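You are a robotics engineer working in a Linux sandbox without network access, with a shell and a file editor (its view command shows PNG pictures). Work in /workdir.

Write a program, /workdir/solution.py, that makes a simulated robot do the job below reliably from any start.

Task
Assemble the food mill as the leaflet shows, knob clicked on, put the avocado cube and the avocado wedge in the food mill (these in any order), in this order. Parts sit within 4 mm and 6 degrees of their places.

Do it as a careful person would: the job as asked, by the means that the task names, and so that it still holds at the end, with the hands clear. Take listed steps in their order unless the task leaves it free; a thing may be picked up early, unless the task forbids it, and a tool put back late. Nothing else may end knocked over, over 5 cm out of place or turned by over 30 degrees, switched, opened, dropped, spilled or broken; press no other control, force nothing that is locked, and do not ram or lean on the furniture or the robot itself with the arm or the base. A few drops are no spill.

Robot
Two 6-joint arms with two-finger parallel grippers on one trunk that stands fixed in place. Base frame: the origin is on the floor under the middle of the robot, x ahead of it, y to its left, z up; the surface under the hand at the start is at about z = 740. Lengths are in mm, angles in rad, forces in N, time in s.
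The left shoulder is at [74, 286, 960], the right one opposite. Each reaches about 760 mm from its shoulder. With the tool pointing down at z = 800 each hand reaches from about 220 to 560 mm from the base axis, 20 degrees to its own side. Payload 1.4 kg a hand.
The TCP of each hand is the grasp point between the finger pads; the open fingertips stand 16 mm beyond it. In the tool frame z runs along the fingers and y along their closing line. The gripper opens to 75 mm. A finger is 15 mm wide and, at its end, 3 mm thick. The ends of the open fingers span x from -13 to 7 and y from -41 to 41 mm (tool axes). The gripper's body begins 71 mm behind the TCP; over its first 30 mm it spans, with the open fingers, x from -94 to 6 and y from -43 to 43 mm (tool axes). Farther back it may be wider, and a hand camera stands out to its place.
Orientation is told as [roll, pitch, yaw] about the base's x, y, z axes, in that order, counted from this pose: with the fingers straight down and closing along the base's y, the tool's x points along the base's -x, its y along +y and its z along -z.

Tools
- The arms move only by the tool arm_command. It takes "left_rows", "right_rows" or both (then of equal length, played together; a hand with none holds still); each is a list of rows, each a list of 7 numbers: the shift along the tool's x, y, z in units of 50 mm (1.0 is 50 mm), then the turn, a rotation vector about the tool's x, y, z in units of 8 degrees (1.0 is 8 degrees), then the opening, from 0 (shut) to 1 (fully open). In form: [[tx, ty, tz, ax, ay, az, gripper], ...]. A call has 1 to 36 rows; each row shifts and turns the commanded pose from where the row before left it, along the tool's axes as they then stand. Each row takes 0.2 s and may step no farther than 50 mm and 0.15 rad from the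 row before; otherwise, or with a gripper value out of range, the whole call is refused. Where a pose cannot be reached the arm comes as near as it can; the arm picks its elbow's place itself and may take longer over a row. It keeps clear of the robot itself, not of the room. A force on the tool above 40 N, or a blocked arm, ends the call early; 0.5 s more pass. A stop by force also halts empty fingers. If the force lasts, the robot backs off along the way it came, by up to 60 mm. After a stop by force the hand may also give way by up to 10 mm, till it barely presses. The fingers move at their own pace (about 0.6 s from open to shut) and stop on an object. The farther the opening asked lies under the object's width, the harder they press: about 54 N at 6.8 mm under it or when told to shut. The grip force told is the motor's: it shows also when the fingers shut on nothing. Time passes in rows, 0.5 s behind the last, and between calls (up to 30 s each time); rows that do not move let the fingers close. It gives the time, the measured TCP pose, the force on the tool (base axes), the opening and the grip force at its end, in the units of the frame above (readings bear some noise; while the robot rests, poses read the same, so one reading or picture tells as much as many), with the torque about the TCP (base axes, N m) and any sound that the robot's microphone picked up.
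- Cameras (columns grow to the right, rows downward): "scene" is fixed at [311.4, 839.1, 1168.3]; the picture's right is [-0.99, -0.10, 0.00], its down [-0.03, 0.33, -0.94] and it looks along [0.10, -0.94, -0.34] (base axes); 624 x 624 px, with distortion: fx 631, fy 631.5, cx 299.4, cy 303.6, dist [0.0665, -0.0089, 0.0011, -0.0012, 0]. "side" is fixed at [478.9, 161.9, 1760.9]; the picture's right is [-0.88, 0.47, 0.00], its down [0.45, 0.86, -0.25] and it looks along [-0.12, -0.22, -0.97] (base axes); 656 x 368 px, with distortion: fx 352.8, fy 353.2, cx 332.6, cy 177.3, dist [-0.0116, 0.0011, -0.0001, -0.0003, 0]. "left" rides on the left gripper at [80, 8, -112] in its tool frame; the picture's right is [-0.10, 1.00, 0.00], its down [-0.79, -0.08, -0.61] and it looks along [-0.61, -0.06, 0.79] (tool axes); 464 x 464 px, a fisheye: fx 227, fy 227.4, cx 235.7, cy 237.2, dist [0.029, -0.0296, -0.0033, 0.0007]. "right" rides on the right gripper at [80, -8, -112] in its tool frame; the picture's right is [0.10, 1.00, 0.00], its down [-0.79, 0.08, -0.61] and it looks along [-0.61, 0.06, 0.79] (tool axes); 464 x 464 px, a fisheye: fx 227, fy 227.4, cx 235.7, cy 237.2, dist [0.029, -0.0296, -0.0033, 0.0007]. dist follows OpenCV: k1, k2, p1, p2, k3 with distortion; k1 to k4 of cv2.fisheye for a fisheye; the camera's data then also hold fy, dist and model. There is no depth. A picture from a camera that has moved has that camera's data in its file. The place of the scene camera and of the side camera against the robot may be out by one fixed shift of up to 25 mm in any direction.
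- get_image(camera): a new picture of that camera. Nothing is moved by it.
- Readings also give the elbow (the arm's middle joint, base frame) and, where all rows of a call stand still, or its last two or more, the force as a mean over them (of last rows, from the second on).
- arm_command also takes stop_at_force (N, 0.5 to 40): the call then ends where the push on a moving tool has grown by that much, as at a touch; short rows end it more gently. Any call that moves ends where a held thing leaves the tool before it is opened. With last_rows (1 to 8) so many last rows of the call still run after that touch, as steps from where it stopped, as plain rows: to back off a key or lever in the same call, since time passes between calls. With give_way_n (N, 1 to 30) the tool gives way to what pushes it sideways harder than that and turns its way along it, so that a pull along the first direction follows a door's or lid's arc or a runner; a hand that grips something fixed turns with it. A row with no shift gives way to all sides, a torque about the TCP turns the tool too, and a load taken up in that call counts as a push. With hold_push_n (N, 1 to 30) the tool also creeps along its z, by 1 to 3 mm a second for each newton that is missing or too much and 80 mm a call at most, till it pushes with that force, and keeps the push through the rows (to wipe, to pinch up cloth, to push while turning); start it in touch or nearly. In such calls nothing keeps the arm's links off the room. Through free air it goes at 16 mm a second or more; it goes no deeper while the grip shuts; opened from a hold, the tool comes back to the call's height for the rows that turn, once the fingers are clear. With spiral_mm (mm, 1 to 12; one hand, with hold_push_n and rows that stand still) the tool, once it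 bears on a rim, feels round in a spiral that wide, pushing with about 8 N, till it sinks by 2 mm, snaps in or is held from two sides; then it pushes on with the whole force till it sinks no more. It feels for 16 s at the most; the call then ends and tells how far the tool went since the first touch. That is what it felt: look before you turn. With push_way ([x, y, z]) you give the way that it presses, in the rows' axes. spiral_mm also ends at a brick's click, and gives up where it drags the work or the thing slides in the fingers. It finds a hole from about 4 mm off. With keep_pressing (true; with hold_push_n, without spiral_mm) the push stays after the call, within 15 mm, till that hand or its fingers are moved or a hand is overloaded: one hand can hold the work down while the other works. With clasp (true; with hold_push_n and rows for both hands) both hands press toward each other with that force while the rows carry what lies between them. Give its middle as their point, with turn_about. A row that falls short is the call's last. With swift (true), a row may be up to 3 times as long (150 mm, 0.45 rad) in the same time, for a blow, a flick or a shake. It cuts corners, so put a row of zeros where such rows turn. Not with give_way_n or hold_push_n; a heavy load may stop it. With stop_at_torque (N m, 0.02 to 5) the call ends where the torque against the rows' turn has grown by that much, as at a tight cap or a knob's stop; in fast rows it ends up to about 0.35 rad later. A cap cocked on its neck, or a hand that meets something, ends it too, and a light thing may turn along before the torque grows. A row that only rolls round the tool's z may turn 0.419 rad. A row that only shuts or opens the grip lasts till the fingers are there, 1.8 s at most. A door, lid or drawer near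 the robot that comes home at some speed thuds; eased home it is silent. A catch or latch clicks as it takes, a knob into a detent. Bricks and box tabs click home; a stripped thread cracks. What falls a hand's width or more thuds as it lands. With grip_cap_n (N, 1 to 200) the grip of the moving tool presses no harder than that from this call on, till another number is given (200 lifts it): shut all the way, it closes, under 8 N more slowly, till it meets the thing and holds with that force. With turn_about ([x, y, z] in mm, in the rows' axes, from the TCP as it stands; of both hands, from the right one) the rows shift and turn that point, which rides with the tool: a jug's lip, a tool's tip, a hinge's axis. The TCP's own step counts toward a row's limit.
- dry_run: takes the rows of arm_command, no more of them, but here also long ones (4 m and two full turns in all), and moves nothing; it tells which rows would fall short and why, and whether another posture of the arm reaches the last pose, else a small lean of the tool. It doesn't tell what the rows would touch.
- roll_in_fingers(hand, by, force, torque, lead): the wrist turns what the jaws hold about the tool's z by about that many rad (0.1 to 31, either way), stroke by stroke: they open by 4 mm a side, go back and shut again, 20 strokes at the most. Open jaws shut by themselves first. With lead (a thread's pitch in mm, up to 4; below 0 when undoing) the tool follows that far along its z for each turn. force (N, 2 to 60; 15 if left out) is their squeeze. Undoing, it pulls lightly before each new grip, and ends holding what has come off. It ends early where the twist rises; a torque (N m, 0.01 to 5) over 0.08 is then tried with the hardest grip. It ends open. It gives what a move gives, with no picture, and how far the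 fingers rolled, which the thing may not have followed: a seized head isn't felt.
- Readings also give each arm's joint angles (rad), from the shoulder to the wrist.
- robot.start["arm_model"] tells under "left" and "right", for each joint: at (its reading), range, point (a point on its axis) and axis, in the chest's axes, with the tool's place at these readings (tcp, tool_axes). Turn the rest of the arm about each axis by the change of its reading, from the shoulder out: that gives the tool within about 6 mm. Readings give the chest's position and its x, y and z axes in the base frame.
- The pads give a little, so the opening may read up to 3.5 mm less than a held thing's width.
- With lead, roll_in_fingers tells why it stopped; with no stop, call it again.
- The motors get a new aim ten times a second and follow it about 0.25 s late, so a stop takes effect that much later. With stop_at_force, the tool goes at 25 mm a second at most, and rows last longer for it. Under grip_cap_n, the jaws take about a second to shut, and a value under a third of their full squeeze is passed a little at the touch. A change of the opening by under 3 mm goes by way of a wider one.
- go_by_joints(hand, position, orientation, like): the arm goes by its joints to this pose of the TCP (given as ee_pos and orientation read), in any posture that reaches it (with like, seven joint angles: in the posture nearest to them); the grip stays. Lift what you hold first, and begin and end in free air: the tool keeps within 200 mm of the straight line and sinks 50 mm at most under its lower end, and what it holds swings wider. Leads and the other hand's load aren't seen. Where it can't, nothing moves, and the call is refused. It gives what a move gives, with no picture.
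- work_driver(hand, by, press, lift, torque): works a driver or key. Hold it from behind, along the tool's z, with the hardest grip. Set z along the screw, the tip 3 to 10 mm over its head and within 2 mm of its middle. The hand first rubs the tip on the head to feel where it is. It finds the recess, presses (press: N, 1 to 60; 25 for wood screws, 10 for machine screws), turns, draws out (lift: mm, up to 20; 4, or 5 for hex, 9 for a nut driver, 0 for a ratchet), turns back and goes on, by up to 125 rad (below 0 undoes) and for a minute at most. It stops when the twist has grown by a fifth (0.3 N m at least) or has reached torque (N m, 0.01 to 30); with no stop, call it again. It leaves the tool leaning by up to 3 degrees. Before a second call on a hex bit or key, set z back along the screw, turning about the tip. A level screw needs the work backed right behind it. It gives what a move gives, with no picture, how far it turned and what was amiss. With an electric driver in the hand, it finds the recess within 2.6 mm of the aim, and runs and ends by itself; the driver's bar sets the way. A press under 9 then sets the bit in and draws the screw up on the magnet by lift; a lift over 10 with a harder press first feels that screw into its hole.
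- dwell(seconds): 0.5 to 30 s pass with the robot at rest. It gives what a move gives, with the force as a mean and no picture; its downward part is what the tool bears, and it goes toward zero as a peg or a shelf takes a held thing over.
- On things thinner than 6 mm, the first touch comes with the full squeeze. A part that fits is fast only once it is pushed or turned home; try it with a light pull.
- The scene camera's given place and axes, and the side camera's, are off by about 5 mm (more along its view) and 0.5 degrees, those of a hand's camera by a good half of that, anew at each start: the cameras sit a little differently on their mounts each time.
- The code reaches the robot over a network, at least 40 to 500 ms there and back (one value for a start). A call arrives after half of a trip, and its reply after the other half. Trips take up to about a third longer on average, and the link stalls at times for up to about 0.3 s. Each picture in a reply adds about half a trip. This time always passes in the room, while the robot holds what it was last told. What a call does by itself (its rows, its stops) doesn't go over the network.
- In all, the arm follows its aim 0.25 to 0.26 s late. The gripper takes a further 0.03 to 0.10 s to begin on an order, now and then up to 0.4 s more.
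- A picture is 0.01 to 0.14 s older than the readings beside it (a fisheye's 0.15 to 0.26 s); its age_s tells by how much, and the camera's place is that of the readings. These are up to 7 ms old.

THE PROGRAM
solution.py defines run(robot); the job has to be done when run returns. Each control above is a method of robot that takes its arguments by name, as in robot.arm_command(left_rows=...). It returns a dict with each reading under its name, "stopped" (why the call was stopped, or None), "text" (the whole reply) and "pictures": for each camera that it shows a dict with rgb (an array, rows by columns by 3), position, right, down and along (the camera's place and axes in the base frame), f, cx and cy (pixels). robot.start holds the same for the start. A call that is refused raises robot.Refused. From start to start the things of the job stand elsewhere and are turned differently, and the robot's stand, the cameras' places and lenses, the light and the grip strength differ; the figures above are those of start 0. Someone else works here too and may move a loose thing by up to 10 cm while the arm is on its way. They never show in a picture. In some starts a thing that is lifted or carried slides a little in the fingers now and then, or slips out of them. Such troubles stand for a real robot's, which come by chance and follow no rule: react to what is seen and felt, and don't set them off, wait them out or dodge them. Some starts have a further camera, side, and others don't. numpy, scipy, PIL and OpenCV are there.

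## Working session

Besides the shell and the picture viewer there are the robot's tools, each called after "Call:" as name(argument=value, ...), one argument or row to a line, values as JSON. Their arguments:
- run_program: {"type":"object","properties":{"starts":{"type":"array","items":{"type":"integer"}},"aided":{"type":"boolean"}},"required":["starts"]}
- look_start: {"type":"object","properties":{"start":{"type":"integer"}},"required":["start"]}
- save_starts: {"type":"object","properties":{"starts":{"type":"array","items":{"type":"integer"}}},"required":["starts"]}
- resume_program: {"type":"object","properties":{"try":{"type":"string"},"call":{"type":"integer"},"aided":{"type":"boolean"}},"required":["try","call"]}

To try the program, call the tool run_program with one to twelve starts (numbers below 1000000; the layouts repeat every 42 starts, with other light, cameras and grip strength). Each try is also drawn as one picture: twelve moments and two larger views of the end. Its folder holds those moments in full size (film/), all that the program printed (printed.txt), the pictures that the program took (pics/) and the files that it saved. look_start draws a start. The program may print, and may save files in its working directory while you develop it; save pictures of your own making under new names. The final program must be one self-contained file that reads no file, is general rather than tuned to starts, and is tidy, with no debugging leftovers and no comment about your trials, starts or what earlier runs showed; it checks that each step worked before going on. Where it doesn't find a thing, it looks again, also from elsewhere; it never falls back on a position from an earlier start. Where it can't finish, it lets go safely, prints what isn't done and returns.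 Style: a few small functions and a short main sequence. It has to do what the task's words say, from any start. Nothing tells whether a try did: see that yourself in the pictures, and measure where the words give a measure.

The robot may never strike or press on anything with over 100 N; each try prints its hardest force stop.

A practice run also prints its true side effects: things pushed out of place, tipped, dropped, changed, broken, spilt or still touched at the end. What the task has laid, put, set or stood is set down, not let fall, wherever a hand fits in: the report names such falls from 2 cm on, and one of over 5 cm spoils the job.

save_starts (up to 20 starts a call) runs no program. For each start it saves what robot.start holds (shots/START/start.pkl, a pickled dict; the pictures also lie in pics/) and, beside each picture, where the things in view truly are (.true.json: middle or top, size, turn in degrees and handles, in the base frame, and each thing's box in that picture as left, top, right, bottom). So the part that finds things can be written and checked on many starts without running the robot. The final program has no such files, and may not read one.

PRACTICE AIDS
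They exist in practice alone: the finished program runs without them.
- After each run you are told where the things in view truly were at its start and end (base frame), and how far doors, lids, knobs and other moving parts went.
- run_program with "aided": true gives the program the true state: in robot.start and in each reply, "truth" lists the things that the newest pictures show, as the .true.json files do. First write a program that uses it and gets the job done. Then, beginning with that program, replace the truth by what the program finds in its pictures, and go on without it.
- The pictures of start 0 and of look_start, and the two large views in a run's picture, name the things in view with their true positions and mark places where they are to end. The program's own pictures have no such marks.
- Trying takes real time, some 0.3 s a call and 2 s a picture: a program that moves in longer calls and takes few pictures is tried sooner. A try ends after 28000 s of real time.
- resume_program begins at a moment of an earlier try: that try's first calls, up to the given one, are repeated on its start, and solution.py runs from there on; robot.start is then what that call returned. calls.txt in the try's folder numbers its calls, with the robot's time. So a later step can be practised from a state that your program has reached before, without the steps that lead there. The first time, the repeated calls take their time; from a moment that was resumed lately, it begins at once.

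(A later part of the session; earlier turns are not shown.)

```bash
cd /workdir; cat src/d_map.py src/e_things.py src/f_search.py
```

```text
# ---------------------------------------------------------------- self-calibration from matched features

PLAY = np.radians([0.2, 0.15, 0.15, 0.2, 0.3, 0.25])
WORK_AREA = np.array([[150, -620], [760, 520]])


def counter_grid(step, z=TABLE):
    x, y = (np.arange(low, high, step) for low, high in WORK_AREA.T)
    return grid(x, y, [z]).reshape(len(x), len(y), 3)


def add_features(view):
    grey = cv2.cvtColor(view.rgb, cv2.COLOR_RGB2GRAY)
    sift = cv2.SIFT_create(contrastThreshold=0.012, edgeThreshold=8, enable_precise_upscale=True)
    keys, codes = sift.detectAndCompute(grey, cv2.erode(view.clear, np.ones((9, 9))))
    small = [i for i, key in enumerate(keys) if key.size < 9]
    view.spots = view.rays(np.array([keys[i].pt for i in small]).reshape(-1, 2))
    view.codes = np.sqrt(codes[small] / codes[small].sum(1, keepdims=True)) if small else np.zeros((0, 128))


def add_grain(view):
    """The counter's wood grain as seen from straight above, and where a whole patch of it shows."""
    places = counter_grid(1.5)
    pixels = view.project(places)
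    light = np.log(sample(view.rgb.astype(np.float32).sum(2), pixels) + 10)
    steep = norm(places - view.eye, axis=-1) < 1.8 * (view.eye[2] - TABLE)
    wood = (sample(colours(view)[..., WOOD] * view.clear, pixels) > 0.3) & steep
    view.grain = cv2.GaussianBlur(light, (0, 0), 1.2) - cv2.GaussianBlur(light, (0, 0), 4)
    view.grain_clear = ndimage.minimum_filter(wood, 37, mode='constant')
    view.grain_frame = view.frame


def grain_rays(view, cells):
    return unit(apply(inv(view.grain_frame), np.c_[WORK_AREA[0] + 1.5 * cells, np.full(len(cells), TABLE)]))


def match_grain(a, b):
    """Rays of the patches of counter that two views share."""
    found = []
    for row, column in 16 * np.argwhere((a.grain_clear & b.grain_clear)[::16, ::16]):
        if min(row, column, len(a.grain) - row - 1, len(a.grain[0]) - column - 1) < 24:
            continue
        score = cv2.matchTemplate(b.grain[row - 24:row + 25, column - 24:column + 25],
                                  a.grain[row - 14:row + 15, column - 14:column + 15], cv2.TM_CCOEFF_NORMED)
        r, c = np.unravel_index(score.argmax(), score.shape)
        if score[r, c] > 0.65 and 0 < r < 20 and 0 < c < 20:
            slope = np.array([score[r + 1, c] - score[r - 1, c], score[r, c + 1] - score[r, c - 1]]) / 2
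            bend = 2 * score[r, c] - np.array([score[r + 1, c] + score[r - 1, c], score[r, c + 1] + score[r, c - 1]])
            if bend.min() > 0.02:
                found.append([row, column, *(slope / bend + [row + r - 10, column + c - 10])])
    found = np.reshape(found, (-1, 4))
    return grain_rays(a, found[:, :2]), grain_rays(b, found[:, 2:])


def match_features(a, b, limit):
    """Rays of the features that two views share."""
    if min(len(a.codes), len(b.codes)) < 3:
        return np.zeros((0, 3)), np.zeros((0, 3))
    likeness = a.codes @ b.codes.T
    best, rows = likeness.argmax(1), np.arange(len(likeness))
    second, first = np.partition(likeness, -2, axis=1)[:, -2:].T
    good = (likeness.argmax(0)[best] == rows) & (1 - first < 0.56 * (1 - second))
    good &= np.abs(skew(a.frame, a.spots, b.frame, b.spots[best])) < limit
    return a.spots[good], b.spots[best[good]]


def turned(frames, rays):
    return (frames[..., :3, :3] @ rays[..., None])[..., 0]


def skew(frames_a, rays_a, frames_b, rays_b):
    """How far (px) two rays are from meeting."""
    b, base = turned(frames_b, rays_b), frames_b[..., :3, 3] - frames_a[..., :3, 3]
    cross_a, cross_b = np.cross(base, turned(frames_a, rays_a)), np.cross(base, b)
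    return 227 * np.sum(cross_a * b, -1) / np.sqrt(np.sum(cross_a ** 2 + cross_b ** 2, -1) + 1)


def land(frames, rays, z=TABLE):
    """Where rays meet a level plane."""
    eye, way = frames[..., :3, 3], turned(frames, rays)
    return eye + way * (z - eye[..., 2:]) / way[..., 2:]


def apart_on_counter(frames_a, rays_a, frames_b, rays_b):
    gap = (land(frames_a, rays_a) - land(frames_b, rays_b))[..., :2] * [0.7, 0.4]
    return gap.reshape(gap.shape[:-2] + (-1,))


class Atlas:
    """All pictures so far. What they share tells how far each joint is from its reading."""

    def __init__(self):
        self.views, self.ties = [], []

    def add(self, view, limit):
        add_features(view)
        gaps = [norm(old.eye - view.eye) for old in self.views]
        unlike = [gap + 200 * norm(old.frame[:3, :3] - view.frame[:3, :3]) for old, gap in zip(self.views, gaps)]
        for i in [i for i in np.argsort(unlike) if gaps[i] > 30][:8]:
            self.ties.append((i, len(self.views), skew, *match_features(self.views[i], view, limit)))
        self.views.append(view)

    def anchor(self, first=0):
        """Tie the views from first on to the counter's plane by its grain."""
        for view in self.views[first:]:
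            add_grain(view)
        self.ties += [(i, j, apart_on_counter, *match_grain(self.views[i], self.views[j]))
                      for i, j, measure, _, _ in self.ties if j >= first and measure is skew]

    def adjust(self, widths, first=0):
        """Solve for the joint errors of the views from first on; widths (px) damp false matches."""
        ties = [tie for tie in self.ties if tie[1] >= first and len(tie[3])]
        free, steps = self.views[first:], np.vstack([np.zeros(6), 1e-4 * np.eye(6)])
        for width in widths:
            stiff, pull = self.expectation(free, first == 0)
            frames = {k: self.views[k].camera(self.views[k].error + steps)[:, None] for tie in ties for k in tie[:2]}
            for i, j, measure, rays_i, rays_j in ties:
                a, b = frames[i], frames[j]
                miss = measure(a[0], rays_i, b[0], rays_j)
                slope = 1e4 * (np.vstack([measure(a[1:], rays_i, b[0], rays_j), measure(a[0], rays_i, b[1:], rays_j)]) - miss)
                slots = (6 * (np.array([[i], [j]]) - first) + np.arange(6)).ravel()
                slope, slots = slope[slots >= 0], slots[slots >= 0]
                trust = 4 / (1 + (miss / width) ** 2) ** 2 / max(1, width ** 2)
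                stiff[np.ix_(slots, slots)] += slope * trust @ slope.T
                pull[slots] += slope @ (trust * miss)
            for view, change in zip(free, np.linalg.solve(stiff, pull).reshape(-1, 6)):
                view.correct(view.error - change)

    @staticmethod
    def expectation(views, learn):
        """Joint errors lie near each arm's offsets, or near each other while those are being learnt."""
        same = np.array([[a.arm is b.arm for b in views] for a in views])
        cover = np.kron(np.eye(len(views)), np.diag(PLAY ** 2)) + learn * np.kron(same, np.radians(3) ** 2 * np.eye(6))
        stiff = inv(cover)
        return stiff, stiff @ np.ravel([view.error - (not learn) * view.arm.offset for view in views])
# ---------------------------------------------------------------- the things (origin under the middle, z up)

class Thing(Shape):
    """A shape with a name and a pose. Its first piece is the one that stands out most in pictures.
    lies are the groups of tilts that it may be found at. rests are the ways to put it down: the tilt at which it is
    let go, the tilt at which it settles, and its roll. twins are the turns that leave it the same."""

    def __init__(self, name, pieces, lines=(), lies=([0],), rests=((0, 0, 0),), twins=np.eye(4)[None]):
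        super().__init__(pieces, [(line, ANY_EDGE) for line in lines])
        self.name, self.lies, self.rests, self.twins, self.frame = name, lies, rests, twins, None
        terms = [(points, colour) for points, colour, _ in pieces if colour is not None]
        terms += [(np.vstack([along(line, 2) for line in lines]), EDGE)] if len(lines) else []
        marks, rng, skin = [], np.random.default_rng(0), cKDTree(self.skin)
        for points, colour in terms:
            halo = points + 8 * unit(points - points.mean(0))
            halo = halo[np.argsort(-skin.query(halo)[0])[:len(halo) // 2]]
            marks += [np.c_[rng.choice(spots, 48), np.full((48, 2), [colour, sign])] for spots, sign in ((points, 1), (halo, -0.7 * (colour != WOOD)))]
        self.marks = np.stack(marks, 1).reshape(-1, 5)

    @property
    def centre(self):
        return apply(self.frame, self.middle[None])[0]


def blade(radius, angle):
    return np.stack([radius * np.cos(angle), radius * np.sin(angle), 1 + 17.7 * (angle / np.pi - 0.5)], -1)


def chunk(length, taper):
    """A piece of avocado: widest at the top, and thinner toward its ends."""
    x, y, z = block([-10.75, -length / 2, 0], [10.75, length / 2, 23.3], 4).T
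    end, flare = taper * (2 * y / length) ** 2, 0.88 + z / 95
    return np.stack([x * (1 - end) * flare, y * (1 if taper else flare), z + end * (10.5 - 1.3 * z)], -1)


POST_TOP, TUBE_TOP, RIM, SEAT = 106.0, 70.5, 68.0, 4.0
ANY_WAY, END_OR_SIDE = range(5, 125, 5), [(0, 0, 0), *grid([70, 90, 110], [90], [0, 180])]
ROUND = spin('z', np.radians(np.arange(0, 360, 10)))
SPRING_FLIP, KNOB_FLIP = pose(np.outer([20, 18], UP)) @ spin('x', np.pi)
HALF_TURN = np.linspace(0.5, 1.5, 64) * np.pi
CRANK_GRIP = lathe(*[(9.7 - 4.4 * s * s, 83.5 + 13.5 * s) for s in np.linspace(-1, 1, 13)]) + [48.6, 0, 0]

BASIN = Thing('basin', [(lathe((42, 0), (58, 18), (68, 44), (71, 66)), YELLOW, None), (lathe((50, 66), (66, 70)), GREY, None),
                        (lathe((0, 4), (42, 4), step=3), None, None)],
              [ring(72.5, 72), ring(67, 72)])
HOPPER = Thing('hopper', [(block([90, -11.5, 54], [152, 11.5, 68], 3), RED, LESS_RED), (block([74, -8, 60], [90, 8, 64]), None, None),
                          (lathe((40, SEAT), (45.6, SEAT), (46, 18), (71.6, RIM), (76, RIM), (60, 40)), None, None),
                          (lathe((60, 40), (76, 36.5), (64, 36), (64, 27), (53, 27), (48, 18), (48, 0)), None, None)],
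               [ring(76, RIM), ring(71.6, RIM), ring(40, SEAT), ring(76, 36.5), ring(48, 0)], [[0], range(5, 35, 5)])
DISC = Thing('disc', [(lathe((0, 2), (44.5, 2)), GREY, None), (lathe((3.5, 8), (3.5, POST_TOP), (0, POST_TOP)), None, ANY_EDGE),
                      (lathe((7, 0), (7, 5)), None, None)], [ring(44.5, 2)], [[0], ANY_WAY], twins=ROUND)
PADDLE = Thing('paddle', [(CRANK_GRIP, RED, LESS_RED), (lathe((8.8, 0), (8.8, TUBE_TOP), (4.4, TUBE_TOP)), GREY, ANY_EDGE),
                          (blade(*grid(np.arange(9, 42.5, 1.5), HALF_TURN).T), GREY, None),
                          (block([9, -6, 66], [54, 6, 70]), GREY, None)],
               [np.vstack([blade(12, HALF_TURN[:1]), blade(42, HALF_TURN), blade(12, HALF_TURN[-1:])]), ring(4.4, TUBE_TOP)],
               [[0, 3], ANY_WAY], [(55, 55, 28)])
SPRING = Thing('spring', [(lathe((7.2, 0), (7.2, 20)), GREY, ANY_EDGE), (lathe((6, 0), (6, 20)), EDGE, None)], 
               [], [[0], [90]], END_OR_SIDE, np.vstack([ROUND, ROUND @ SPRING_FLIP]))
KNOB = Thing('knob', [(lathe((5, 0), (9.5, 0), (11.4, 1.9), (11.4, 16.1), (9.5, 18), (0, 18)), BLACK, LIGHTER)],
             [], [[0], [90], [30, 45, 60]], END_OR_SIDE, ROUND)
CUBE = Thing('avocado cube', [(chunk(28, 0), GREEN, LESS_GREEN)])
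WEDGE = Thing('avocado wedge', [(chunk(47, 0.4), GREEN, LESS_GREEN)])
DISH = Thing('dish', [(along(rounded(116, 60, 14, 5), 2), BLUE, None), (along(rounded(122, 66, 17, 9), 2), None, None),
                      (block([-55, -27, 3], [55, 27, 4]), None, None)], [rounded(126, 70, 19, 9)])
BOARD = Thing('board', [(along(rounded(150, 100, 10, 12), 2), EDGE, None), (block([-74, -49, 11], [74, 49, 12]), WOOD, None),
                        (lathe((3.5, 12), (3.5, 34)) - [28, 0, 0], EDGE, None), (lathe((3.5, 12), (3.5, 22)) + [52, -28, 0], EDGE, None)],
              [rounded(150, 100, 10, 10)])
THINGS = [BASIN, HOPPER, DISH, BOARD, DISC, PADDLE, WEDGE, CUBE, KNOB, SPRING]
# ---------------------------------------------------------------- finding the things

def blend(views, pictures, places):
    """Mean of what the views show at these places; a picture's last channel is its weight."""
    total = np.float32(0)
    for view, picture in zip(views, pictures):
        nearness = np.minimum(1, (250 / norm(places - view.eye, axis=-1, keepdims=True)) ** 3).astype(np.float32)
        total = total + nearness * sample(picture, view.project(places))
    return total[..., :-1] / (total[..., -1:] + 10)


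def weighted(picture, weight):
    return (255 * np.dstack([picture, np.ones(weight.shape)]) * weight[..., None]).astype(np.uint8)


class Volume:
    """For each small cell of the space over the counter, the mean colours that the views show in its direction."""
    CELL = np.array([3.0, 3.0, 4.0])

    def __init__(self, views):
        self.low, self.views = np.r_[WORK_AREA[0], TABLE - 4], views
        pictures = [weighted(colours(view), view.clear) for view in views]
        self.cells = np.stack([blend(views, pictures, counter_grid(3, z)).astype(np.float16) for z in TABLE + np.arange(-4, 156, 4)], 2)
        self.find_counter()

    def find_counter(self):
        """The cells over the counter, and how far each lies behind the foot of the leaflets that lean at its back."""
        wood = ndimage.binary_opening(self.cells[:, :, 1, WOOD] > 0.6, np.ones((3, 3)))
        labels = ndimage.label(wood)[0]
        wood, rows = wood & (np.bincount(labels.ravel())[labels] > 1000), np.arange(len(wood))[:, None]
        hull = cv2.convexHull(np.argwhere(wood)[:, ::-1].astype(np.int32))
        self.counter = cv2.fillConvexPoly(np.zeros(wood.shape, np.uint8), hull, 1) > 0
        foot = ndimage.median_filter((wood * rows).max(0), 51)
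        self.behind = 3 * np.maximum(rows - np.where(self.counter.any(0) & (foot > 110), foot, len(rows)), 0)
        self.counter = ndimage.binary_erosion(self.counter & (self.behind == 0))

    def match(self, thing, places, count=None):
        """How well the colours at these places of a thing's marks agree with it."""
        colour, sign = thing.marks[:count, 3].astype(int), thing.marks[:count, 4]
        i, j, k = (np.clip((places[..., n] - self.low[n]) / self.CELL[n] + 0.5, 0, self.cells.shape[n] - 1).astype(np.int32)
                   for n in range(3))
        return (self.cells[i, j, k, colour] * (self.counter[i, j] | (sign < 0) | (thing is HOPPER))).astype(np.float32) @ sign / (sign > 0).sum()

    def draw_cells(self, thing, heights, rng):
        """Random places at these heights where a patch of the thing's main colour stands out."""
        layers = self.cells[..., int(thing.marks[0, 3])].astype(np.float32).transpose(2, 0, 1)
        weight = np.maximum(layers - ndimage.uniform_filter(layers, (1, 13, 13)), 0) ** 3 * (self.counter | (thing is HOPPER)) + 1e-9
        sums = np.cumsum(weight, dtype=float)
        ends = np.r_[0, sums.reshape(len(layers), -1)[:, -1]]
        k = np.clip(np.round((heights - self.low[2]) / self.CELL[2]).astype(int), 0, len(layers) - 1)
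        _, i, j = np.unravel_index(np.searchsorted(sums, rng.uniform(ends[k], ends[k + 1])), layers.shape)
        return np.c_[np.c_[i, j] * self.CELL[:2] + self.low[:2], heights]


def guesses(thing, volume, floors, tilts, rng, count=100000):
    """Poses at which a thing, resting at one of these heights, agrees with the colours: best first."""
    yaw, roll = rng.uniform(-np.pi, np.pi, (2, 3000))
    turns = (spin('z', yaw) @ spin('y', np.radians(rng.choice(tilts, 3000))) @ spin('z', roll)).astype(np.float32)
    marks, lowest = apply(turns, thing.marks[:, :3]), (turns[:, 2, :3] @ thing.skin[::len(thing.skin) // 400 + 1].T).min(1)
    which = rng.integers(3000, size=count)
    keys = marks[:, ::len(thing.marks) // 48]
    key = keys.mean(1)[which] if keys[0].std(0).max() < 20 else keys[which, rng.integers(48, size=count)]
    z = rng.choice(floors, count) - lowest[which]
    at = volume.draw_cells(thing, z + key[:, 2], rng) - key
    for number, keep in ((16, 12000), (64, 2000), (None, 2000)):
        best = np.argsort(-volume.match(thing, at[:, None] + marks[which, :number], number))[:keep]
        at, which = at[best], which[best]
    frames = distinct(thing, pose(at) @ turns[which], 30)
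    freedom = np.array([1, 1, 0.3, 0, 0, 50 / thing.size]) + (len(tilts) > 1) * np.array([0, 0, 0.5, 1, 1, 0])
    for step in (4, 3, 3, 2, 2, 1.5, 1):
        moves = rng.normal(0, step, (len(frames), 20, 6)) * freedom * (np.arange(20) > 0)[:, None]
        tries = about(apply(frames, thing.middle[None]), nudge(moves)) @ frames[:, None]
        scores = volume.match(thing, apply(tries, thing.marks[:, :3]))
        frames = tries[np.arange(len(frames)), scores.argmax(1)]
    return frames[np.argsort(-scores.max(1))]


def distinct(thing, frames, count):
    """The first poses that differ from those before them in place or turn."""
    axis = frames[:, :3, 1 if thing in (CUBE, WEDGE) else 2]
    keys = np.hstack([apply(frames, thing.middle[None])[:, 0] / 14, 2 * (axis[:, None] * axis[..., None]).reshape(-1, 9)])
    kept, left = [], np.arange(len(frames))
    while len(left) and len(kept) < count:
        kept.append(left[0])
        left = left[norm(keys[left] - keys[left[0]], axis=1) > 1]
    return frames[kept]


def best_views(views, thing, frame, count):
    points = apply(frame, thing.skin[::len(thing.skin) // 50])
    worth = [np.mean(sample(view.clear, view.project(points))) ** 2 / norm(points.mean(0) - view.eye) for view in views]
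    return [views[i] for i in np.argsort(worth)[::-1][:count] if worth[i] > 0]


def level(frame):
    """Whether a thing stands straight on an end or lies flat on its side."""
    return abs(frame[2, 2]) * norm(frame[2, :2]) < 0.017


def refine(thing, frame, views, others):
    """A thing's pose from its edges, starting at frame, and the share of its outline that lies on edges."""
    centre, tilt = apply(frame, thing.middle[None])[0], 0.1 if level(frame) else 10

    def place(x, i, j):
        return pose(x[..., 6 + 3 * j:9 + 3 * j]) @ about(centre, nudge(x[..., :6])) @ frame

    spread = np.r_[6, 6, 3, tilt, tilt, 15, np.repeat([view.play for view in views], 3)]
    x, hits, counts = fit([thing], views, place, spread, others=[others] * len(views))
    return about(centre, nudge(x[:6])) @ frame, hits.sum() / (counts.sum() + 10)


def find(thing, volume, floors, hints):
    """The pose at which a thing shows best, or None; hints are poses that are tried besides the guesses."""
    others, best, rng = cKDTree(obstacles(thing)), (0, 0, None), np.random.default_rng(0)
    for _ in range(4):
        for tilts in thing.lies:
            frames = guesses(thing, volume, TABLE + np.array(floors), tilts, rng)
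            frames = frames[others.query(apply(frames, thing.middle[None])[:, 0])[0] > 6]
            for frame in [*hints, *distinct(thing, frames, 5 if thing.size < 35 else 3)]:
                near = others.data[others.query_ball_point(frame[:3, 3], 100)]
                frame, share = refine(thing, frame, best_views(volume.views, thing, frame, 7 if thing.size < 35 else 5), near)
                score = share ** 2 * volume.match(thing, apply(frame, thing.marks[:, :3])) * (1 + 0.2 * level(frame))
                best, hints = max(best, (score, share, frame), key=lambda entry: entry[0]), []
        if best[1] > 0.65:
            break
    find.share = best[1]
    return best[2] if best[1] > 0.35 else None


def hole_contrast(frame, views):
    """How clearly the views show a dark spot in the lower face of a knob at this pose; below 0 if they show none."""
    total, spots = 0, frame @ pose(grid(*[np.arange(-4, 5)] * 2, [0]))
    for view in views:
        middle, around = (np.log(sample(view.rgb, view.project(apply(spots, ring(r, 0, 16)))).mean(-1) + 6) for r in (1.5, 6))
        contrast, way = np.max(np.percentile(around, 15, 1) - middle.mean(1)), view.eye - frame[:3, 3]
        seen = sample(view.clear, view.project(apply(frame, ring(10, 0, 12)))).all()
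        total += seen * max(-unit(way) @ frame[:3, 2] - 0.3, 0) * (contrast - 0.15) / (way @ way)
    return total


def orient_knob(views):
    """The knob's outline is alike from both ends: its hole tells which one is the lower."""
    KNOB.frame = max(KNOB.frame, KNOB.frame @ KNOB_FLIP, key=lambda frame: hole_contrast(frame, views))
```

```bash
cd /workdir; cat src/g_room.py src/h_arm.py src/i_plan.py
```

```text
# ---------------------------------------------------------------- what stands in the way

def clutter(volume, known):
    """Points on top of whatever else hides the counter, on the leaflets, and over the neighbours' low things."""
    places, pictures = counter_grid(3), []
    for view in volume.views:
        colour, free = colours(view), depth_picture(view, places[volume.counter]) < 1e4
        free &= cv2.erode(depth_picture(view, known), np.ones((11, 11))) == 1e4
        pictures.append(weighted(1 - colour[..., WOOD] * (1 - colour[..., YELLOW]), view.clear * free))
    solid = np.mean([blend(volume.views, pictures, counter_grid(3, z))[..., 0] for z in TABLE + np.arange(0, 80, 10)], 0) > 0.45
    places[ndimage.binary_dilation(ndimage.binary_opening(solid & volume.counter, np.ones((5, 5))), iterations=2), 2] = TABLE + 86
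    places[volume.behind > 0, 2] = TABLE + 1.4 * volume.behind[volume.behind > 0]
    places[:, ~ndimage.binary_dilation(volume.counter.any(0), iterations=12), 2] = TABLE + 25
    places = places[places[..., 2] > TABLE]
    return places[cKDTree(known[:, :2]).query(places[:, :2], distance_upper_bound=5)[0] > 5]


class Relief:
    """The height of a cloud of points seen from above, widened by each of some margins."""
    CELL = 1.5

    def __init__(self, points, margins=(2, 4.5, 7.5, 12)):
        self.low = points[:, :2].min(0) - 30
        cells = ((points[:, :2] - self.low) / self.CELL).astype(int)
        top = np.full(cells.max(0) + 20, TABLE, np.float32)
        np.maximum.at(top, tuple(cells.T), points[:, 2].astype(np.float32))
        discs = [cv2.getStructuringElement(cv2.MORPH_ELLIPSE, (2 * round(margin / self.CELL) + 1,) * 2) for margin in margins]
        self.layers = np.dstack([cv2.dilate(top, disc) for disc in discs])

    def headroom(self, frames, body):
        """How far a body stays above the relief at each of these poses, for each margin."""
        flat, out = frames.reshape(-1, 4, 4).astype(np.float32), [np.zeros((0, self.layers.shape[2]))]
        for first in range(0, len(flat), 200):
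            points = apply(flat[first:first + 200], body.astype(np.float32))
            i, j = (np.clip((points[..., n] - self.low[n]) / self.CELL, 0, self.layers.shape[n] - 1).astype(np.int32) for n in (0, 1))
            out.append((points[..., 2:] - self.layers[i, j]).min(1))
        return np.vstack(out).reshape(frames.shape[:-2] + self.layers.shape[2:])

    def crowding(self, frames, body):
        """A cost that grows as the body comes near the relief; inf where it touches."""
        room = self.headroom(frames, body)
        return np.where(room[..., 0] > 0.8, rising(room, 2.5, 0) @ [3, 3, 1, 0.4][:room.shape[-1]], np.inf)


def skins(things):
    return np.vstack([np.zeros((0, 3))] + [apply(thing.frame, thing.skin) for thing in things if thing.frame is not None])


def obstacles(*but):
    return skins(thing for thing in THINGS + [CLUTTER] if thing not in but)


CLUTTER = Shape([(np.zeros((1, 3)), None, None)])
CLUTTER.frame = np.eye(4)
# ---------------------------------------------------------------- the arms

EASY = np.array([[-1.2, -0.9, 1.1, -0.9, 1.1, -0.9], [1.8, 1.4, 2.5, 1.1, 2.04, 0.9]])
HARD = np.array([[-2.0, -1.4, 0.5, -1.4, 0.3, -1.95], [2.6, 1.9, 2.9, 1.38, 2.84, 1.95]])
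STIFFNESS = np.array([80e3, 80e3, 80e3, 10e3, 10e3, 10e3])  # N mm / rad
CAMERA = np.array([80.0, 0.0, -112.0])
HAND_BALLS = np.array([[-4, 11, -4, 29], [-4, -11, -4, 29], [0, 31, -50, 23], [0, -31, -50, 23], [-34, 0, -34, 42],
                       [-80, 22, -63, 35], [-80, -22, -63, 35], [-35, 0, -150, 55], [95, 0, -119, 29]])


def slide(start, end, shares):
    """Poses on the straight way between two poses."""
    return start @ nudge(np.outer(shares, six(inv(start) @ end)))


def gap(a, b):
    """How far two poses are apart: mm and degrees."""
    way = six(inv(a) @ b)
    return norm(way[..., :3], axis=-1), norm(way[..., 3:], axis=-1)


def trunk_gap(tools):
    """How far a hand stays from the trunk's platform and from the shoulders that stand on it."""
    x, y, z = np.moveaxis(apply(tools, HAND_BALLS[:, :3]), -1, 0)
    platform = np.hypot(np.maximum(x - 156, 0), np.maximum(z - 850, 0))
    return np.min(np.minimum(platform, np.hypot(x - 41, np.abs(y) - 300) - 69) - HAND_BALLS[:, 3], -1)


class Arm:
    """Its true joint angles are the readings q plus offset; aim is the pose that it was last told.
    load is the thing in its fingers, and hold that thing's pose in the tool's frame."""

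    def __init__(self, robot, name):
        self.robot, self.name, self.side = robot, name, 1 if name == 'right' else -1
        self.offset = self.usual_offset = np.zeros(6)
        self.opening, self.load, self.hold, self.other, self.heard = 75.0, None, None, None, ''
        self.read(robot.start)
        self.aim = forward(self.side, self.q)
        self.mount = self.stated = inv(self.aim) @ picture_frame(robot.start['pictures'][name])

    def read(self, reply):
        turn = Rotation.from_euler('xyz', reply[self.name + '_orientation']).as_matrix()
        self.q = inverse(self.side, pose(reply[self.name + '_ee_pos'], turn) @ spin('y', np.pi))
        self.width, self.reply = reply[self.name + '_width'], reply
        self.heard += str(reply.get('heard', ''))
        self.correct(self.offset)

    def correct(self, offset):
        self.offset, self.tool = offset, forward(self.side, self.q + offset)
        if self.load:
            self.load.frame = self.tool @ self.hold

    def strain(self, tools):
        """A cost that grows toward the joints' limits and the robot's own body; inf beyond them."""
        q = inverse(self.side, tools)
        near = (22 - trunk_gap(forward(self.side, q - self.offset))[..., None]) / 25
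        over = np.concatenate([((q[..., None, :] - EASY) / (HARD - EASY)).max(-2), near], -1)
        return np.where((over < 1).all(-1), 2 * np.sum(np.maximum(over, 0) ** 2, -1) + 0.4 * (q[..., 1] - 0.4) ** 2, np.inf)

    def rows(self, aims):
        steps = six(inv(np.array([self.aim, *aims[:-1]])) @ aims) / [50, 50, 50, 8, 8, 8]
        return {self.name + '_rows': [[*step, self.opening / 75] for step in steps.tolist()]}

    def can_follow(self, aims):
        return 'short' not in self.robot.dry_run(**self.rows(aims[::-(len(aims) // 36 + 1)][::-1]))['text']

    def send(self, aims, **how):
        for first in range(0, len(aims), 36):
            self.read(self.robot.arm_command(**self.rows(aims[first:first + 36]), **how))
            self.aim = aims[first:first + 36][-1]
            if self.reply['stopped'] or 'out of reach' in self.reply['text']:
                self.aim = forward(self.side, self.q)
                raise Trouble(f"the {self.name} arm stopped: {self.reply['stopped'] or 'out of reach'}")

    def shift(self, target):
        """Straight to a pose, allowing for the sag that the arm has now; gives how far above it the hand stays."""
        end = target @ inv(self.tool) @ self.aim
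        count = int(max(np.divide(gap(self.aim, end), [8, 4]))) + 1
        self.send(slide(self.aim, end, np.minimum(np.arange(1, count + 3) / count, 1)))
        return self.tool[2, 3] - target[2, 3]

    def push(self, forces):
        """Bear harder on what the hand touches, by each of these forces in turn."""
        tips = forward(self.side, self.q + np.vstack([np.zeros(6), 1e-4 * np.eye(6)]))[:, :3, 3]
        torques = np.asarray(forces) @ (1e4 * (tips[1:] - tips[0])).T
        self.send(forward(self.side, inverse(self.side, self.aim) + torques / STIFFNESS))

    def set_fingers(self, opening, force=200):
        self.opening = opening
        self.send(np.array([self.aim] * 6), grip_cap_n=force)

    def swing(self, path, step):
        """The aims along a path of true joint angles."""
        path = np.vstack([np.linspace(a, b, 8, endpoint=False) for a, b in zip(path, path[1:])] + [path[-1]])
        tools = forward(self.side, path)
        run = np.r_[0, np.cumsum(np.max(np.divide(gap(tools[:-1], tools[1:]), [[step], [6.5]]), 0))]
        marks = np.linspace(0, run[-1], int(run[-1]) + 2)
        return forward(self.side, np.stack([np.interp(marks, run, column) for column in path.T], -1) - self.offset)

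    def route(self, target):
        """The aims that lead straight up, over everything in an arch, and straight down to a pose."""
        body, ceiling = hand_skin(max(self.width, self.opening))[::2], Relief(obstacles(self.load), [26])
        body = np.vstack([body, apply(self.hold, self.load.skin[::len(self.load.skin) // 300 + 1])]) if self.load else body

        def free(tools):
            lowest = (tools[..., 2, :3] @ body.T).min(-1) + tools[..., 2, 3]
            return (ceiling.headroom(tools, body)[..., 0] > 22) & (lowest > TABLE + (45 if self.load else 120)) & (trunk_gap(tools) > 20)

        ends = []
        for end in (self.tool, target):
            column = lifted(end, np.arange(0, 200, 5.0))
            last = (free(column[:-1]) | np.isnan(inverse(self.side, column[1:])).any(1) | (np.arange(39) == 38)
                    | (np.isinf(self.strain(column[1:])) & np.isfinite(self.strain(column[:-1])))).argmax()
            ends.append(inverse(self.side, column[np.r_[0, :last + 1]]))
        line, raises = np.linspace(ends[0][-1], ends[1][-1], 30), np.outer(np.arange(0, 0.7, 0.025), [0, -1, 0, 0, 0, 0])
        need = free(forward(self.side, line[:, None] + raises)).argmax(1)
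        need = np.minimum(np.maximum.accumulate(need), np.maximum.accumulate(need[::-1])[::-1])
        arch = line + raises[1] * ndimage.uniform_filter1d(ndimage.maximum_filter1d(need, 5).astype(float), 5)[:, None]
        legs = [(np.vstack([ends[0], arch[:1]]), 15), (arch, 25 if self.load else 35), (np.vstack([arch[-1:], ends[1][::-1]]), 15)]
        aims = np.vstack([self.swing(*leg)[1:] for leg in legs])
        return np.vstack([slide(self.aim, aims[0], [0.33, 0.67]), aims, aims[[-1, -1]]])

    def travel(self, target):
        self.correct(self.usual_offset)
        self.send(self.route(target))

    def park(self):
        self.travel(pointing([290, -400 * self.side, 1000], -0.3 * self.side, 0.25))
        if not self.load:
            self.set_fingers(75)

    def restart(self):
        """Park after anything may have happened, and tell the arm its pose anew."""
        self.read(self.robot.dwell(seconds=1))
        self.load = self.load if self.width > 3 else None
        self.park()
        turn = Rotation.from_matrix((self.aim @ spin('y', np.pi))[:3, :3]).as_euler('xyz')
        self.read(self.robot.go_by_joints(hand=self.name, position=self.aim[:3, 3].tolist(), orientation=turn.tolist(),
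                                          like=self.reply[self.name + '_joint angles']))

    def look(self, play=0.0):
        view = View(self.robot.get_image(camera=self.name)['pictures'][self.name], self, play)
        mask_hands(view, (view.tool, self.width))
        self.q = view.q
        self.correct(self.offset)
        return view
# ---------------------------------------------------------------- choosing grips and poses

def grips(spots, pads, headings=(0,), pitches=np.r_[-40:70:5, 70:150:10]):
    """Tool poses in a thing's frame that bring one of the pads (tool frame) to one of its spots."""
    heading, pitch, i, j = grid(headings, pitches, range(len(spots)), range(len(pads))).T
    return pointing(np.array(spots)[i], np.radians(heading), np.radians(pitch)) @ pose(-np.array(pads)[j])


def end_grips(thing, pads):
    """Tool poses that take a round thing by its two ends."""
    return pose(thing.middle) @ spin('x', np.pi / 2) @ grips([(0, 0, 0)], pads, [0], [50, 70, 90, 110, 130])


def chunk_grips(spots, headings, cost):
    """Groups of grips on a piece of avocado; they cost more the farther they are turned from these headings."""
    return [(cost + skew / 20, grips(spots, [PAD], np.unique(np.add.outer(headings, [-skew, skew])), range(-40, 65, 10)))
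            for skew in (0, 20, 40)]


class Step:
    """A thing's groups of grips, each with a cost; the opening before, and the widths and force of, a good grip; how far the
    fingers must rise to clear it; what it sits on in the mill and how high; and from what height over its seat on it must be
    within a tolerance of its way in. doubt is the cost of each grip for each arm; it grows as grips are tried."""

    def __init__(self, thing, groups, opening, widths, force, clear, base=None, seat=0, entry=RIM, tolerance=3):
        self.thing, self.opening, self.widths, self.force, self.clear = thing, opening, widths, force, clear
        self.base, self.seat, self.entry, self.tolerance, self.done = base, seat, entry, tolerance, False
        self.poses = np.vstack([poses for _, poses in groups])
        self.doubt = np.tile(np.concatenate([np.full(len(poses), cost, float) for cost, poses in groups]), (2, 1))


CORNER, TIP, PAD, DEEP = (2, 0, 14), (0, 0, 12), (-1, 0, 9), (-4, 0, 4)
SPARE = 12  # by so much the fingers open to let go
AROUND = range(0, 360, 10)
STEPS = [
    Step(HOPPER, [(0, grips([(102, 0, 61)], [DEEP], [0, 180]))], 37, (17, 26), 200, 22, BASIN, 36, 18, 2),
    Step(DISC, [(0, grips([(0, 0, 96)], [DEEP])), (0, grips([(0, 0, 72)], [PAD], pitches=range(50, 150, 10)))],
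         21, (4, 10), 200, 25, HOPPER, SEAT, 16, 2),
    Step(PADDLE, [(0, grips([(0, 0, 44), (0, 0, 54)], [DEEP], AROUND)), (4, grips([(48.6, 0, 84)], [TIP], AROUND))],
         32, (14, 22), 200, 55, DISC, 5, POST_TOP - 5, 1.2),
    Step(SPRING, [(0, grips([(0, 0, 16.5)], [TIP])), (1, grips([(0, 0, 15)], [CORNER])), (2, end_grips(SPRING, [TIP, CORNER]))],
         30, (12.4, 22), 20, 18, DISC, 5 + TUBE_TOP, POST_TOP - 5 - TUBE_TOP, 1.5),
    Step(KNOB, [(0, grips([(0, 0, 12)], [PAD, TIP])), (1, grips([(0, 0, 7)], [PAD, TIP], pitches=range(100, 270, 5))),
                (1, end_grips(KNOB, [PAD, TIP, CORNER]))], 37, (15, 26), 200, 18, DISC, 94, POST_TOP - 94, 1.4),
    Step(WEDGE, chunk_grips([(0, -6, 16), (0, 6, 16)], [90, 270], 0) + chunk_grips([(0, 0, 14)], [0, 180], 1)[:2], 60, (12, 50), 12, 22),
    Step(CUBE, chunk_grips([(0, 0, 16)], [0, 90, 180, 270], 0), 46, (12, 38), 12, 22)]


def hold_costs(arms, step, poses, frames, rise):
    """For each pose of a thing, each arm and each grip: how awkward it is to hold it there and to go straight up by rise."""
    tools, hand = frames[:, None] @ poses, hand_skin(step.opening)
    _, firsts, tilts = np.unique(np.round(frames[:, 2, :3], 3) + 0, axis=0, return_index=True, return_inverse=True)
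    own = np.array([Relief(apply(frames[i], step.thing.skin), (2, 4.5)).crowding(tools[i], hand) for i in firsts])
    own = own[tilts.ravel()] + 4 * tools[..., 2, 1] ** 2 + 0.5 * tools[..., 2, 2] + 0.5
    cost, alive = np.full(own.shape + (len(arms),), np.inf), np.isfinite(own)
    cost[alive] = np.stack([np.maximum(arm.strain(tools[alive]), arm.strain(lifted(tools[alive], rise))) for arm in arms], -1)
    alive = np.isfinite(cost).any(-1)
    cost[alive] += (own[alive] + Relief(obstacles(step.thing)).crowding(tools[alive], hand))[:, None]
    return cost.swapaxes(1, 2)


def seat(step, yaw):
    """A part's pose in the mill: upright, under its way in."""
    return pose(apply(step.base.frame, (step.seat + step.entry) * UP[None])[0] - step.entry * UP) @ spin('z', yaw)


def seat_goals(arms, step, poses):
    """A part's poses in the mill, and the cost of holding it there for each pose, arm and grip."""
    goals = seat(step, np.radians(np.arange(0, 360, 10)))
    costs = hold_costs(arms, step, poses, goals, step.entry + 40)
    if step.thing is HOPPER:  # its handle must not overhang what is still to be fetched
        waiting = cKDTree(skins(later.thing for later in STEPS[1:])[:, :2])
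        costs += 5 * rising(waiting.query(apply(goals, np.array([[135, 0, 0]]))[:, :, :2])[0], 130, 20)[..., None]
    return goals, costs


def avocado_goals(arms, step, poses):
    """The same for a piece of avocado that is as low in the hopper as it and the hand can go. One grip stands for all."""
    world, grip, rng = Relief(obstacles(step.thing), [1.5, 4.5]), poses[len(poses) // 100], np.random.default_rng(0)
    low, high = np.array([[-np.pi, 20, -np.pi, -0.5, -0.4], [np.pi, 42, np.pi, 1.0, 0.4]])
    goals, costs = np.tile(np.eye(4), (2, 1, 1)), np.full((2, 2, len(poses)), np.inf)
    for side, arm in enumerate(arms):
        hand, draws = hand_skin(SPARE + (arm.width if arm.load else 24)), rng.uniform(low, high, (6000, 5))
        for spread in (0.06, 0.04, 0.02, 0.01, 0):
            around, out, heading, pitch, lean = draws.T
            spots = DISC.frame[:3, 3] + out[:, None] * spin('z', around)[:, :3, 0]
            tools = pointing(spots, heading, pitch) @ spin('x', lean) @ pose(-np.array(PAD))
            cost, height = np.maximum(arm.strain(lifted(tools, 30)), arm.strain(lifted(tools, 140))), np.zeros(len(tools))
            near = tools[cost < 4]
            height[cost < 4] = np.maximum(1 - world.headroom(near @ inv(grip), step.thing.skin[::3])[:, 0], 2 - world.headroom(near, hand)[:, 1])
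            cost = np.where(cost < 4, cost + (height - 30) / 5, np.inf)
            draws = (draws[np.argsort(cost)[:20], None] + rng.normal(0, spread * (high - low), (20, 30, 5))).reshape(-1, 5)
        best = cost.argmin()
        goals[side], costs[side, side] = lifted(tools[best], height[best]) @ inv(grip), cost[best] if height[best] < 62 else np.inf
    return goals, costs


def resting_poses(thing):
    """Poses in which a thing can be let go on the way, at the roomiest spot of each stretch of the counter, and how it settles."""
    spots = grid(np.arange(270, 500, 15), np.arange(-260, 260, 13), [TABLE]).reshape(-1, 5, 8, 3).swapaxes(0, 1).reshape(5, -1, 3)
    room = cKDTree(obstacles(thing)[::3, :2]).query(spots[..., :2])[0]
    spots = spots[range(5), room.argmax(1)][room.max(1) > min(thing.size + 8, room.max() - 1)]
    *tilts, roll = np.radians(thing.rests).T
    turns = (ROUND[::2, None, None] @ spin('y', np.transpose(tilts)) @ spin('z', roll)[:, None]).reshape(-1, 2, 4, 4)
    points = apply(turns, thing.skin[::3])
    under = np.concatenate([points.mean(-2)[..., :2], points[..., 2:].min(-2)], -1)
    return (pose(spots[:, None, None] - under) @ turns).reshape(-1, 2, 4, 4)


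def detour(arms, step, poses, start, goal_costs):
    """Cost, arm, grip and resting poses of the best move after which a thing can be gripped anew."""
    firsts, seconds = np.argsort(start.min(0))[:120], np.isfinite(goal_costs).any((0, 1))
    rests = resting_poses(step.thing)
    costs = start[:, firsts] + hold_costs(arms, step, poses[firsts], rests[:, 0], 60) + gap(rests[:, 0], rests[:, 1])[1][:, None, None] / 10
    best = np.argsort(costs.min((1, 2)))[:300]
    rests, costs = rests[best], costs[best]
    twins = rests[:, 1, None] @ step.thing.twins[::18 if step.thing.rests is END_OR_SIDE else 2]
    onward = hold_costs(arms, step, step.poses[seconds], twins.reshape(-1, 4, 4), 60) + (goal_costs.min(0) + step.doubt)[:, seconds]
    costs += onward.reshape(len(rests), 1, -1).min(-1, keepdims=True, initial=30) + (5 if step.base else 12)
    rest, side, grip = np.unravel_index(costs.argmin(), costs.shape)
    return costs.min(), side, firsts[grip], rests[rest]


def plan(arms, step, poses, start):
    """For these grips and their cost at the start: the best arm and grip, and the thing's pose in the mill or its resting poses."""
    find_goals = seat_goals if step.base else avocado_goals
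    goals, costs = find_goals(arms, step, poses)
    goal, side, grip = np.unravel_index((start + costs).argmin(), costs.shape)
    options = [((start + costs).min(), side, grip, goals[[goal]])]
    if options[0][0] > 7:
        options.append(detour(arms, step, poses, start, costs if poses is step.poses else find_goals(arms, step, step.poses)[1]))
    cost, *choice = min(options, key=lambda option: option[0])
    if np.isinf(cost):
        raise Trouble(f'no grip brings the {step.thing.name} to its place')
    plan.cost = cost
    return choice


def choose_grip(arms, step):
    frames = step.thing.frame @ step.thing.twins
    start = hold_costs(arms, step, step.poses, frames, 60) + step.doubt
    side, grip, _ = plan(arms, step, step.poses, start.min(0))
    step.thing.frame = frames[start[:, side, grip].argmin()]
    return arms[side], step.poses[grip]


def choose_goal(arms, arm, step):
    holds = arm.hold @ step.thing.twins
    start = np.array([[0 if each is arm else np.inf] * len(holds) for each in arms])
    _, twin, goals = plan(arms, step, inv(holds), start)
    arm.hold = holds[twin]
    return goals


def arm_skin(side, tool, width):
    """Points on a hand, and along the middle of the arm."""
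    joints = np.array([frame[:3, 3] for frame in links(side, inverse(side, tool))[1:4]])
    return np.vstack([apply(tool, hand_skin(width)), along(joints, 15)])


def viewpoints(arm, spot, tools):
    """Poses from which an arm sees a spot over the mill from the side, while the other hand is at these poses: best first."""
    draws = np.random.default_rng(0).uniform([-np.pi, 0.3, 180, -1.7, -0.05, -0.7], [np.pi, 0.9, 320, 1.7, 0.5, 0.7], (30000, 6))
    bearing, slope, distance, roll, up, across = draws.T
    views = (pointing(spot, bearing, np.pi / 2 - slope) @ pose(-np.outer(distance, UP)) @ spin('z', roll)
             @ spin('x', across) @ spin('y', -up) @ pose(-CAMERA))
    crosswise = np.abs(np.sin(bearing - azimuth(spot - apply(tools[0], CAMERA[None])[0])))
    sights = np.vstack([apply(BASIN.frame, ring(78, 95, 12)), spot + ring(15, 0, 6), spot + ring(15, 25, 6)])
    hidden = 1 - sample(arm.sight.clear, arm.sight.project(apply(arm.sight.tool @ inv(views), sights))).mean(1)
    cost = arm.strain(views) + distance / 50 + 6 * (1 - crosswise) + 4 * np.abs(slope - 0.5) + 20 * hidden
    order = np.argsort(cost)[:min(2500, np.isfinite(cost).sum())]
    views, cost, hand = views[order], cost[order], hand_skin(arm.opening)[::5]
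    busy = cKDTree(np.vstack([arm_skin(-arm.side, tool, 40) for tool in tools]))
    cost += 20 * rising(busy.query(apply(views, hand), distance_upper_bound=80)[0].min(1), 70, 25)
    cost += 30 * rising(Relief(obstacles(), [20]).headroom(views, hand)[:, 0], 40, 10)
    return views[np.argsort(cost)[:min(30, np.sum(cost < 20))]]
```

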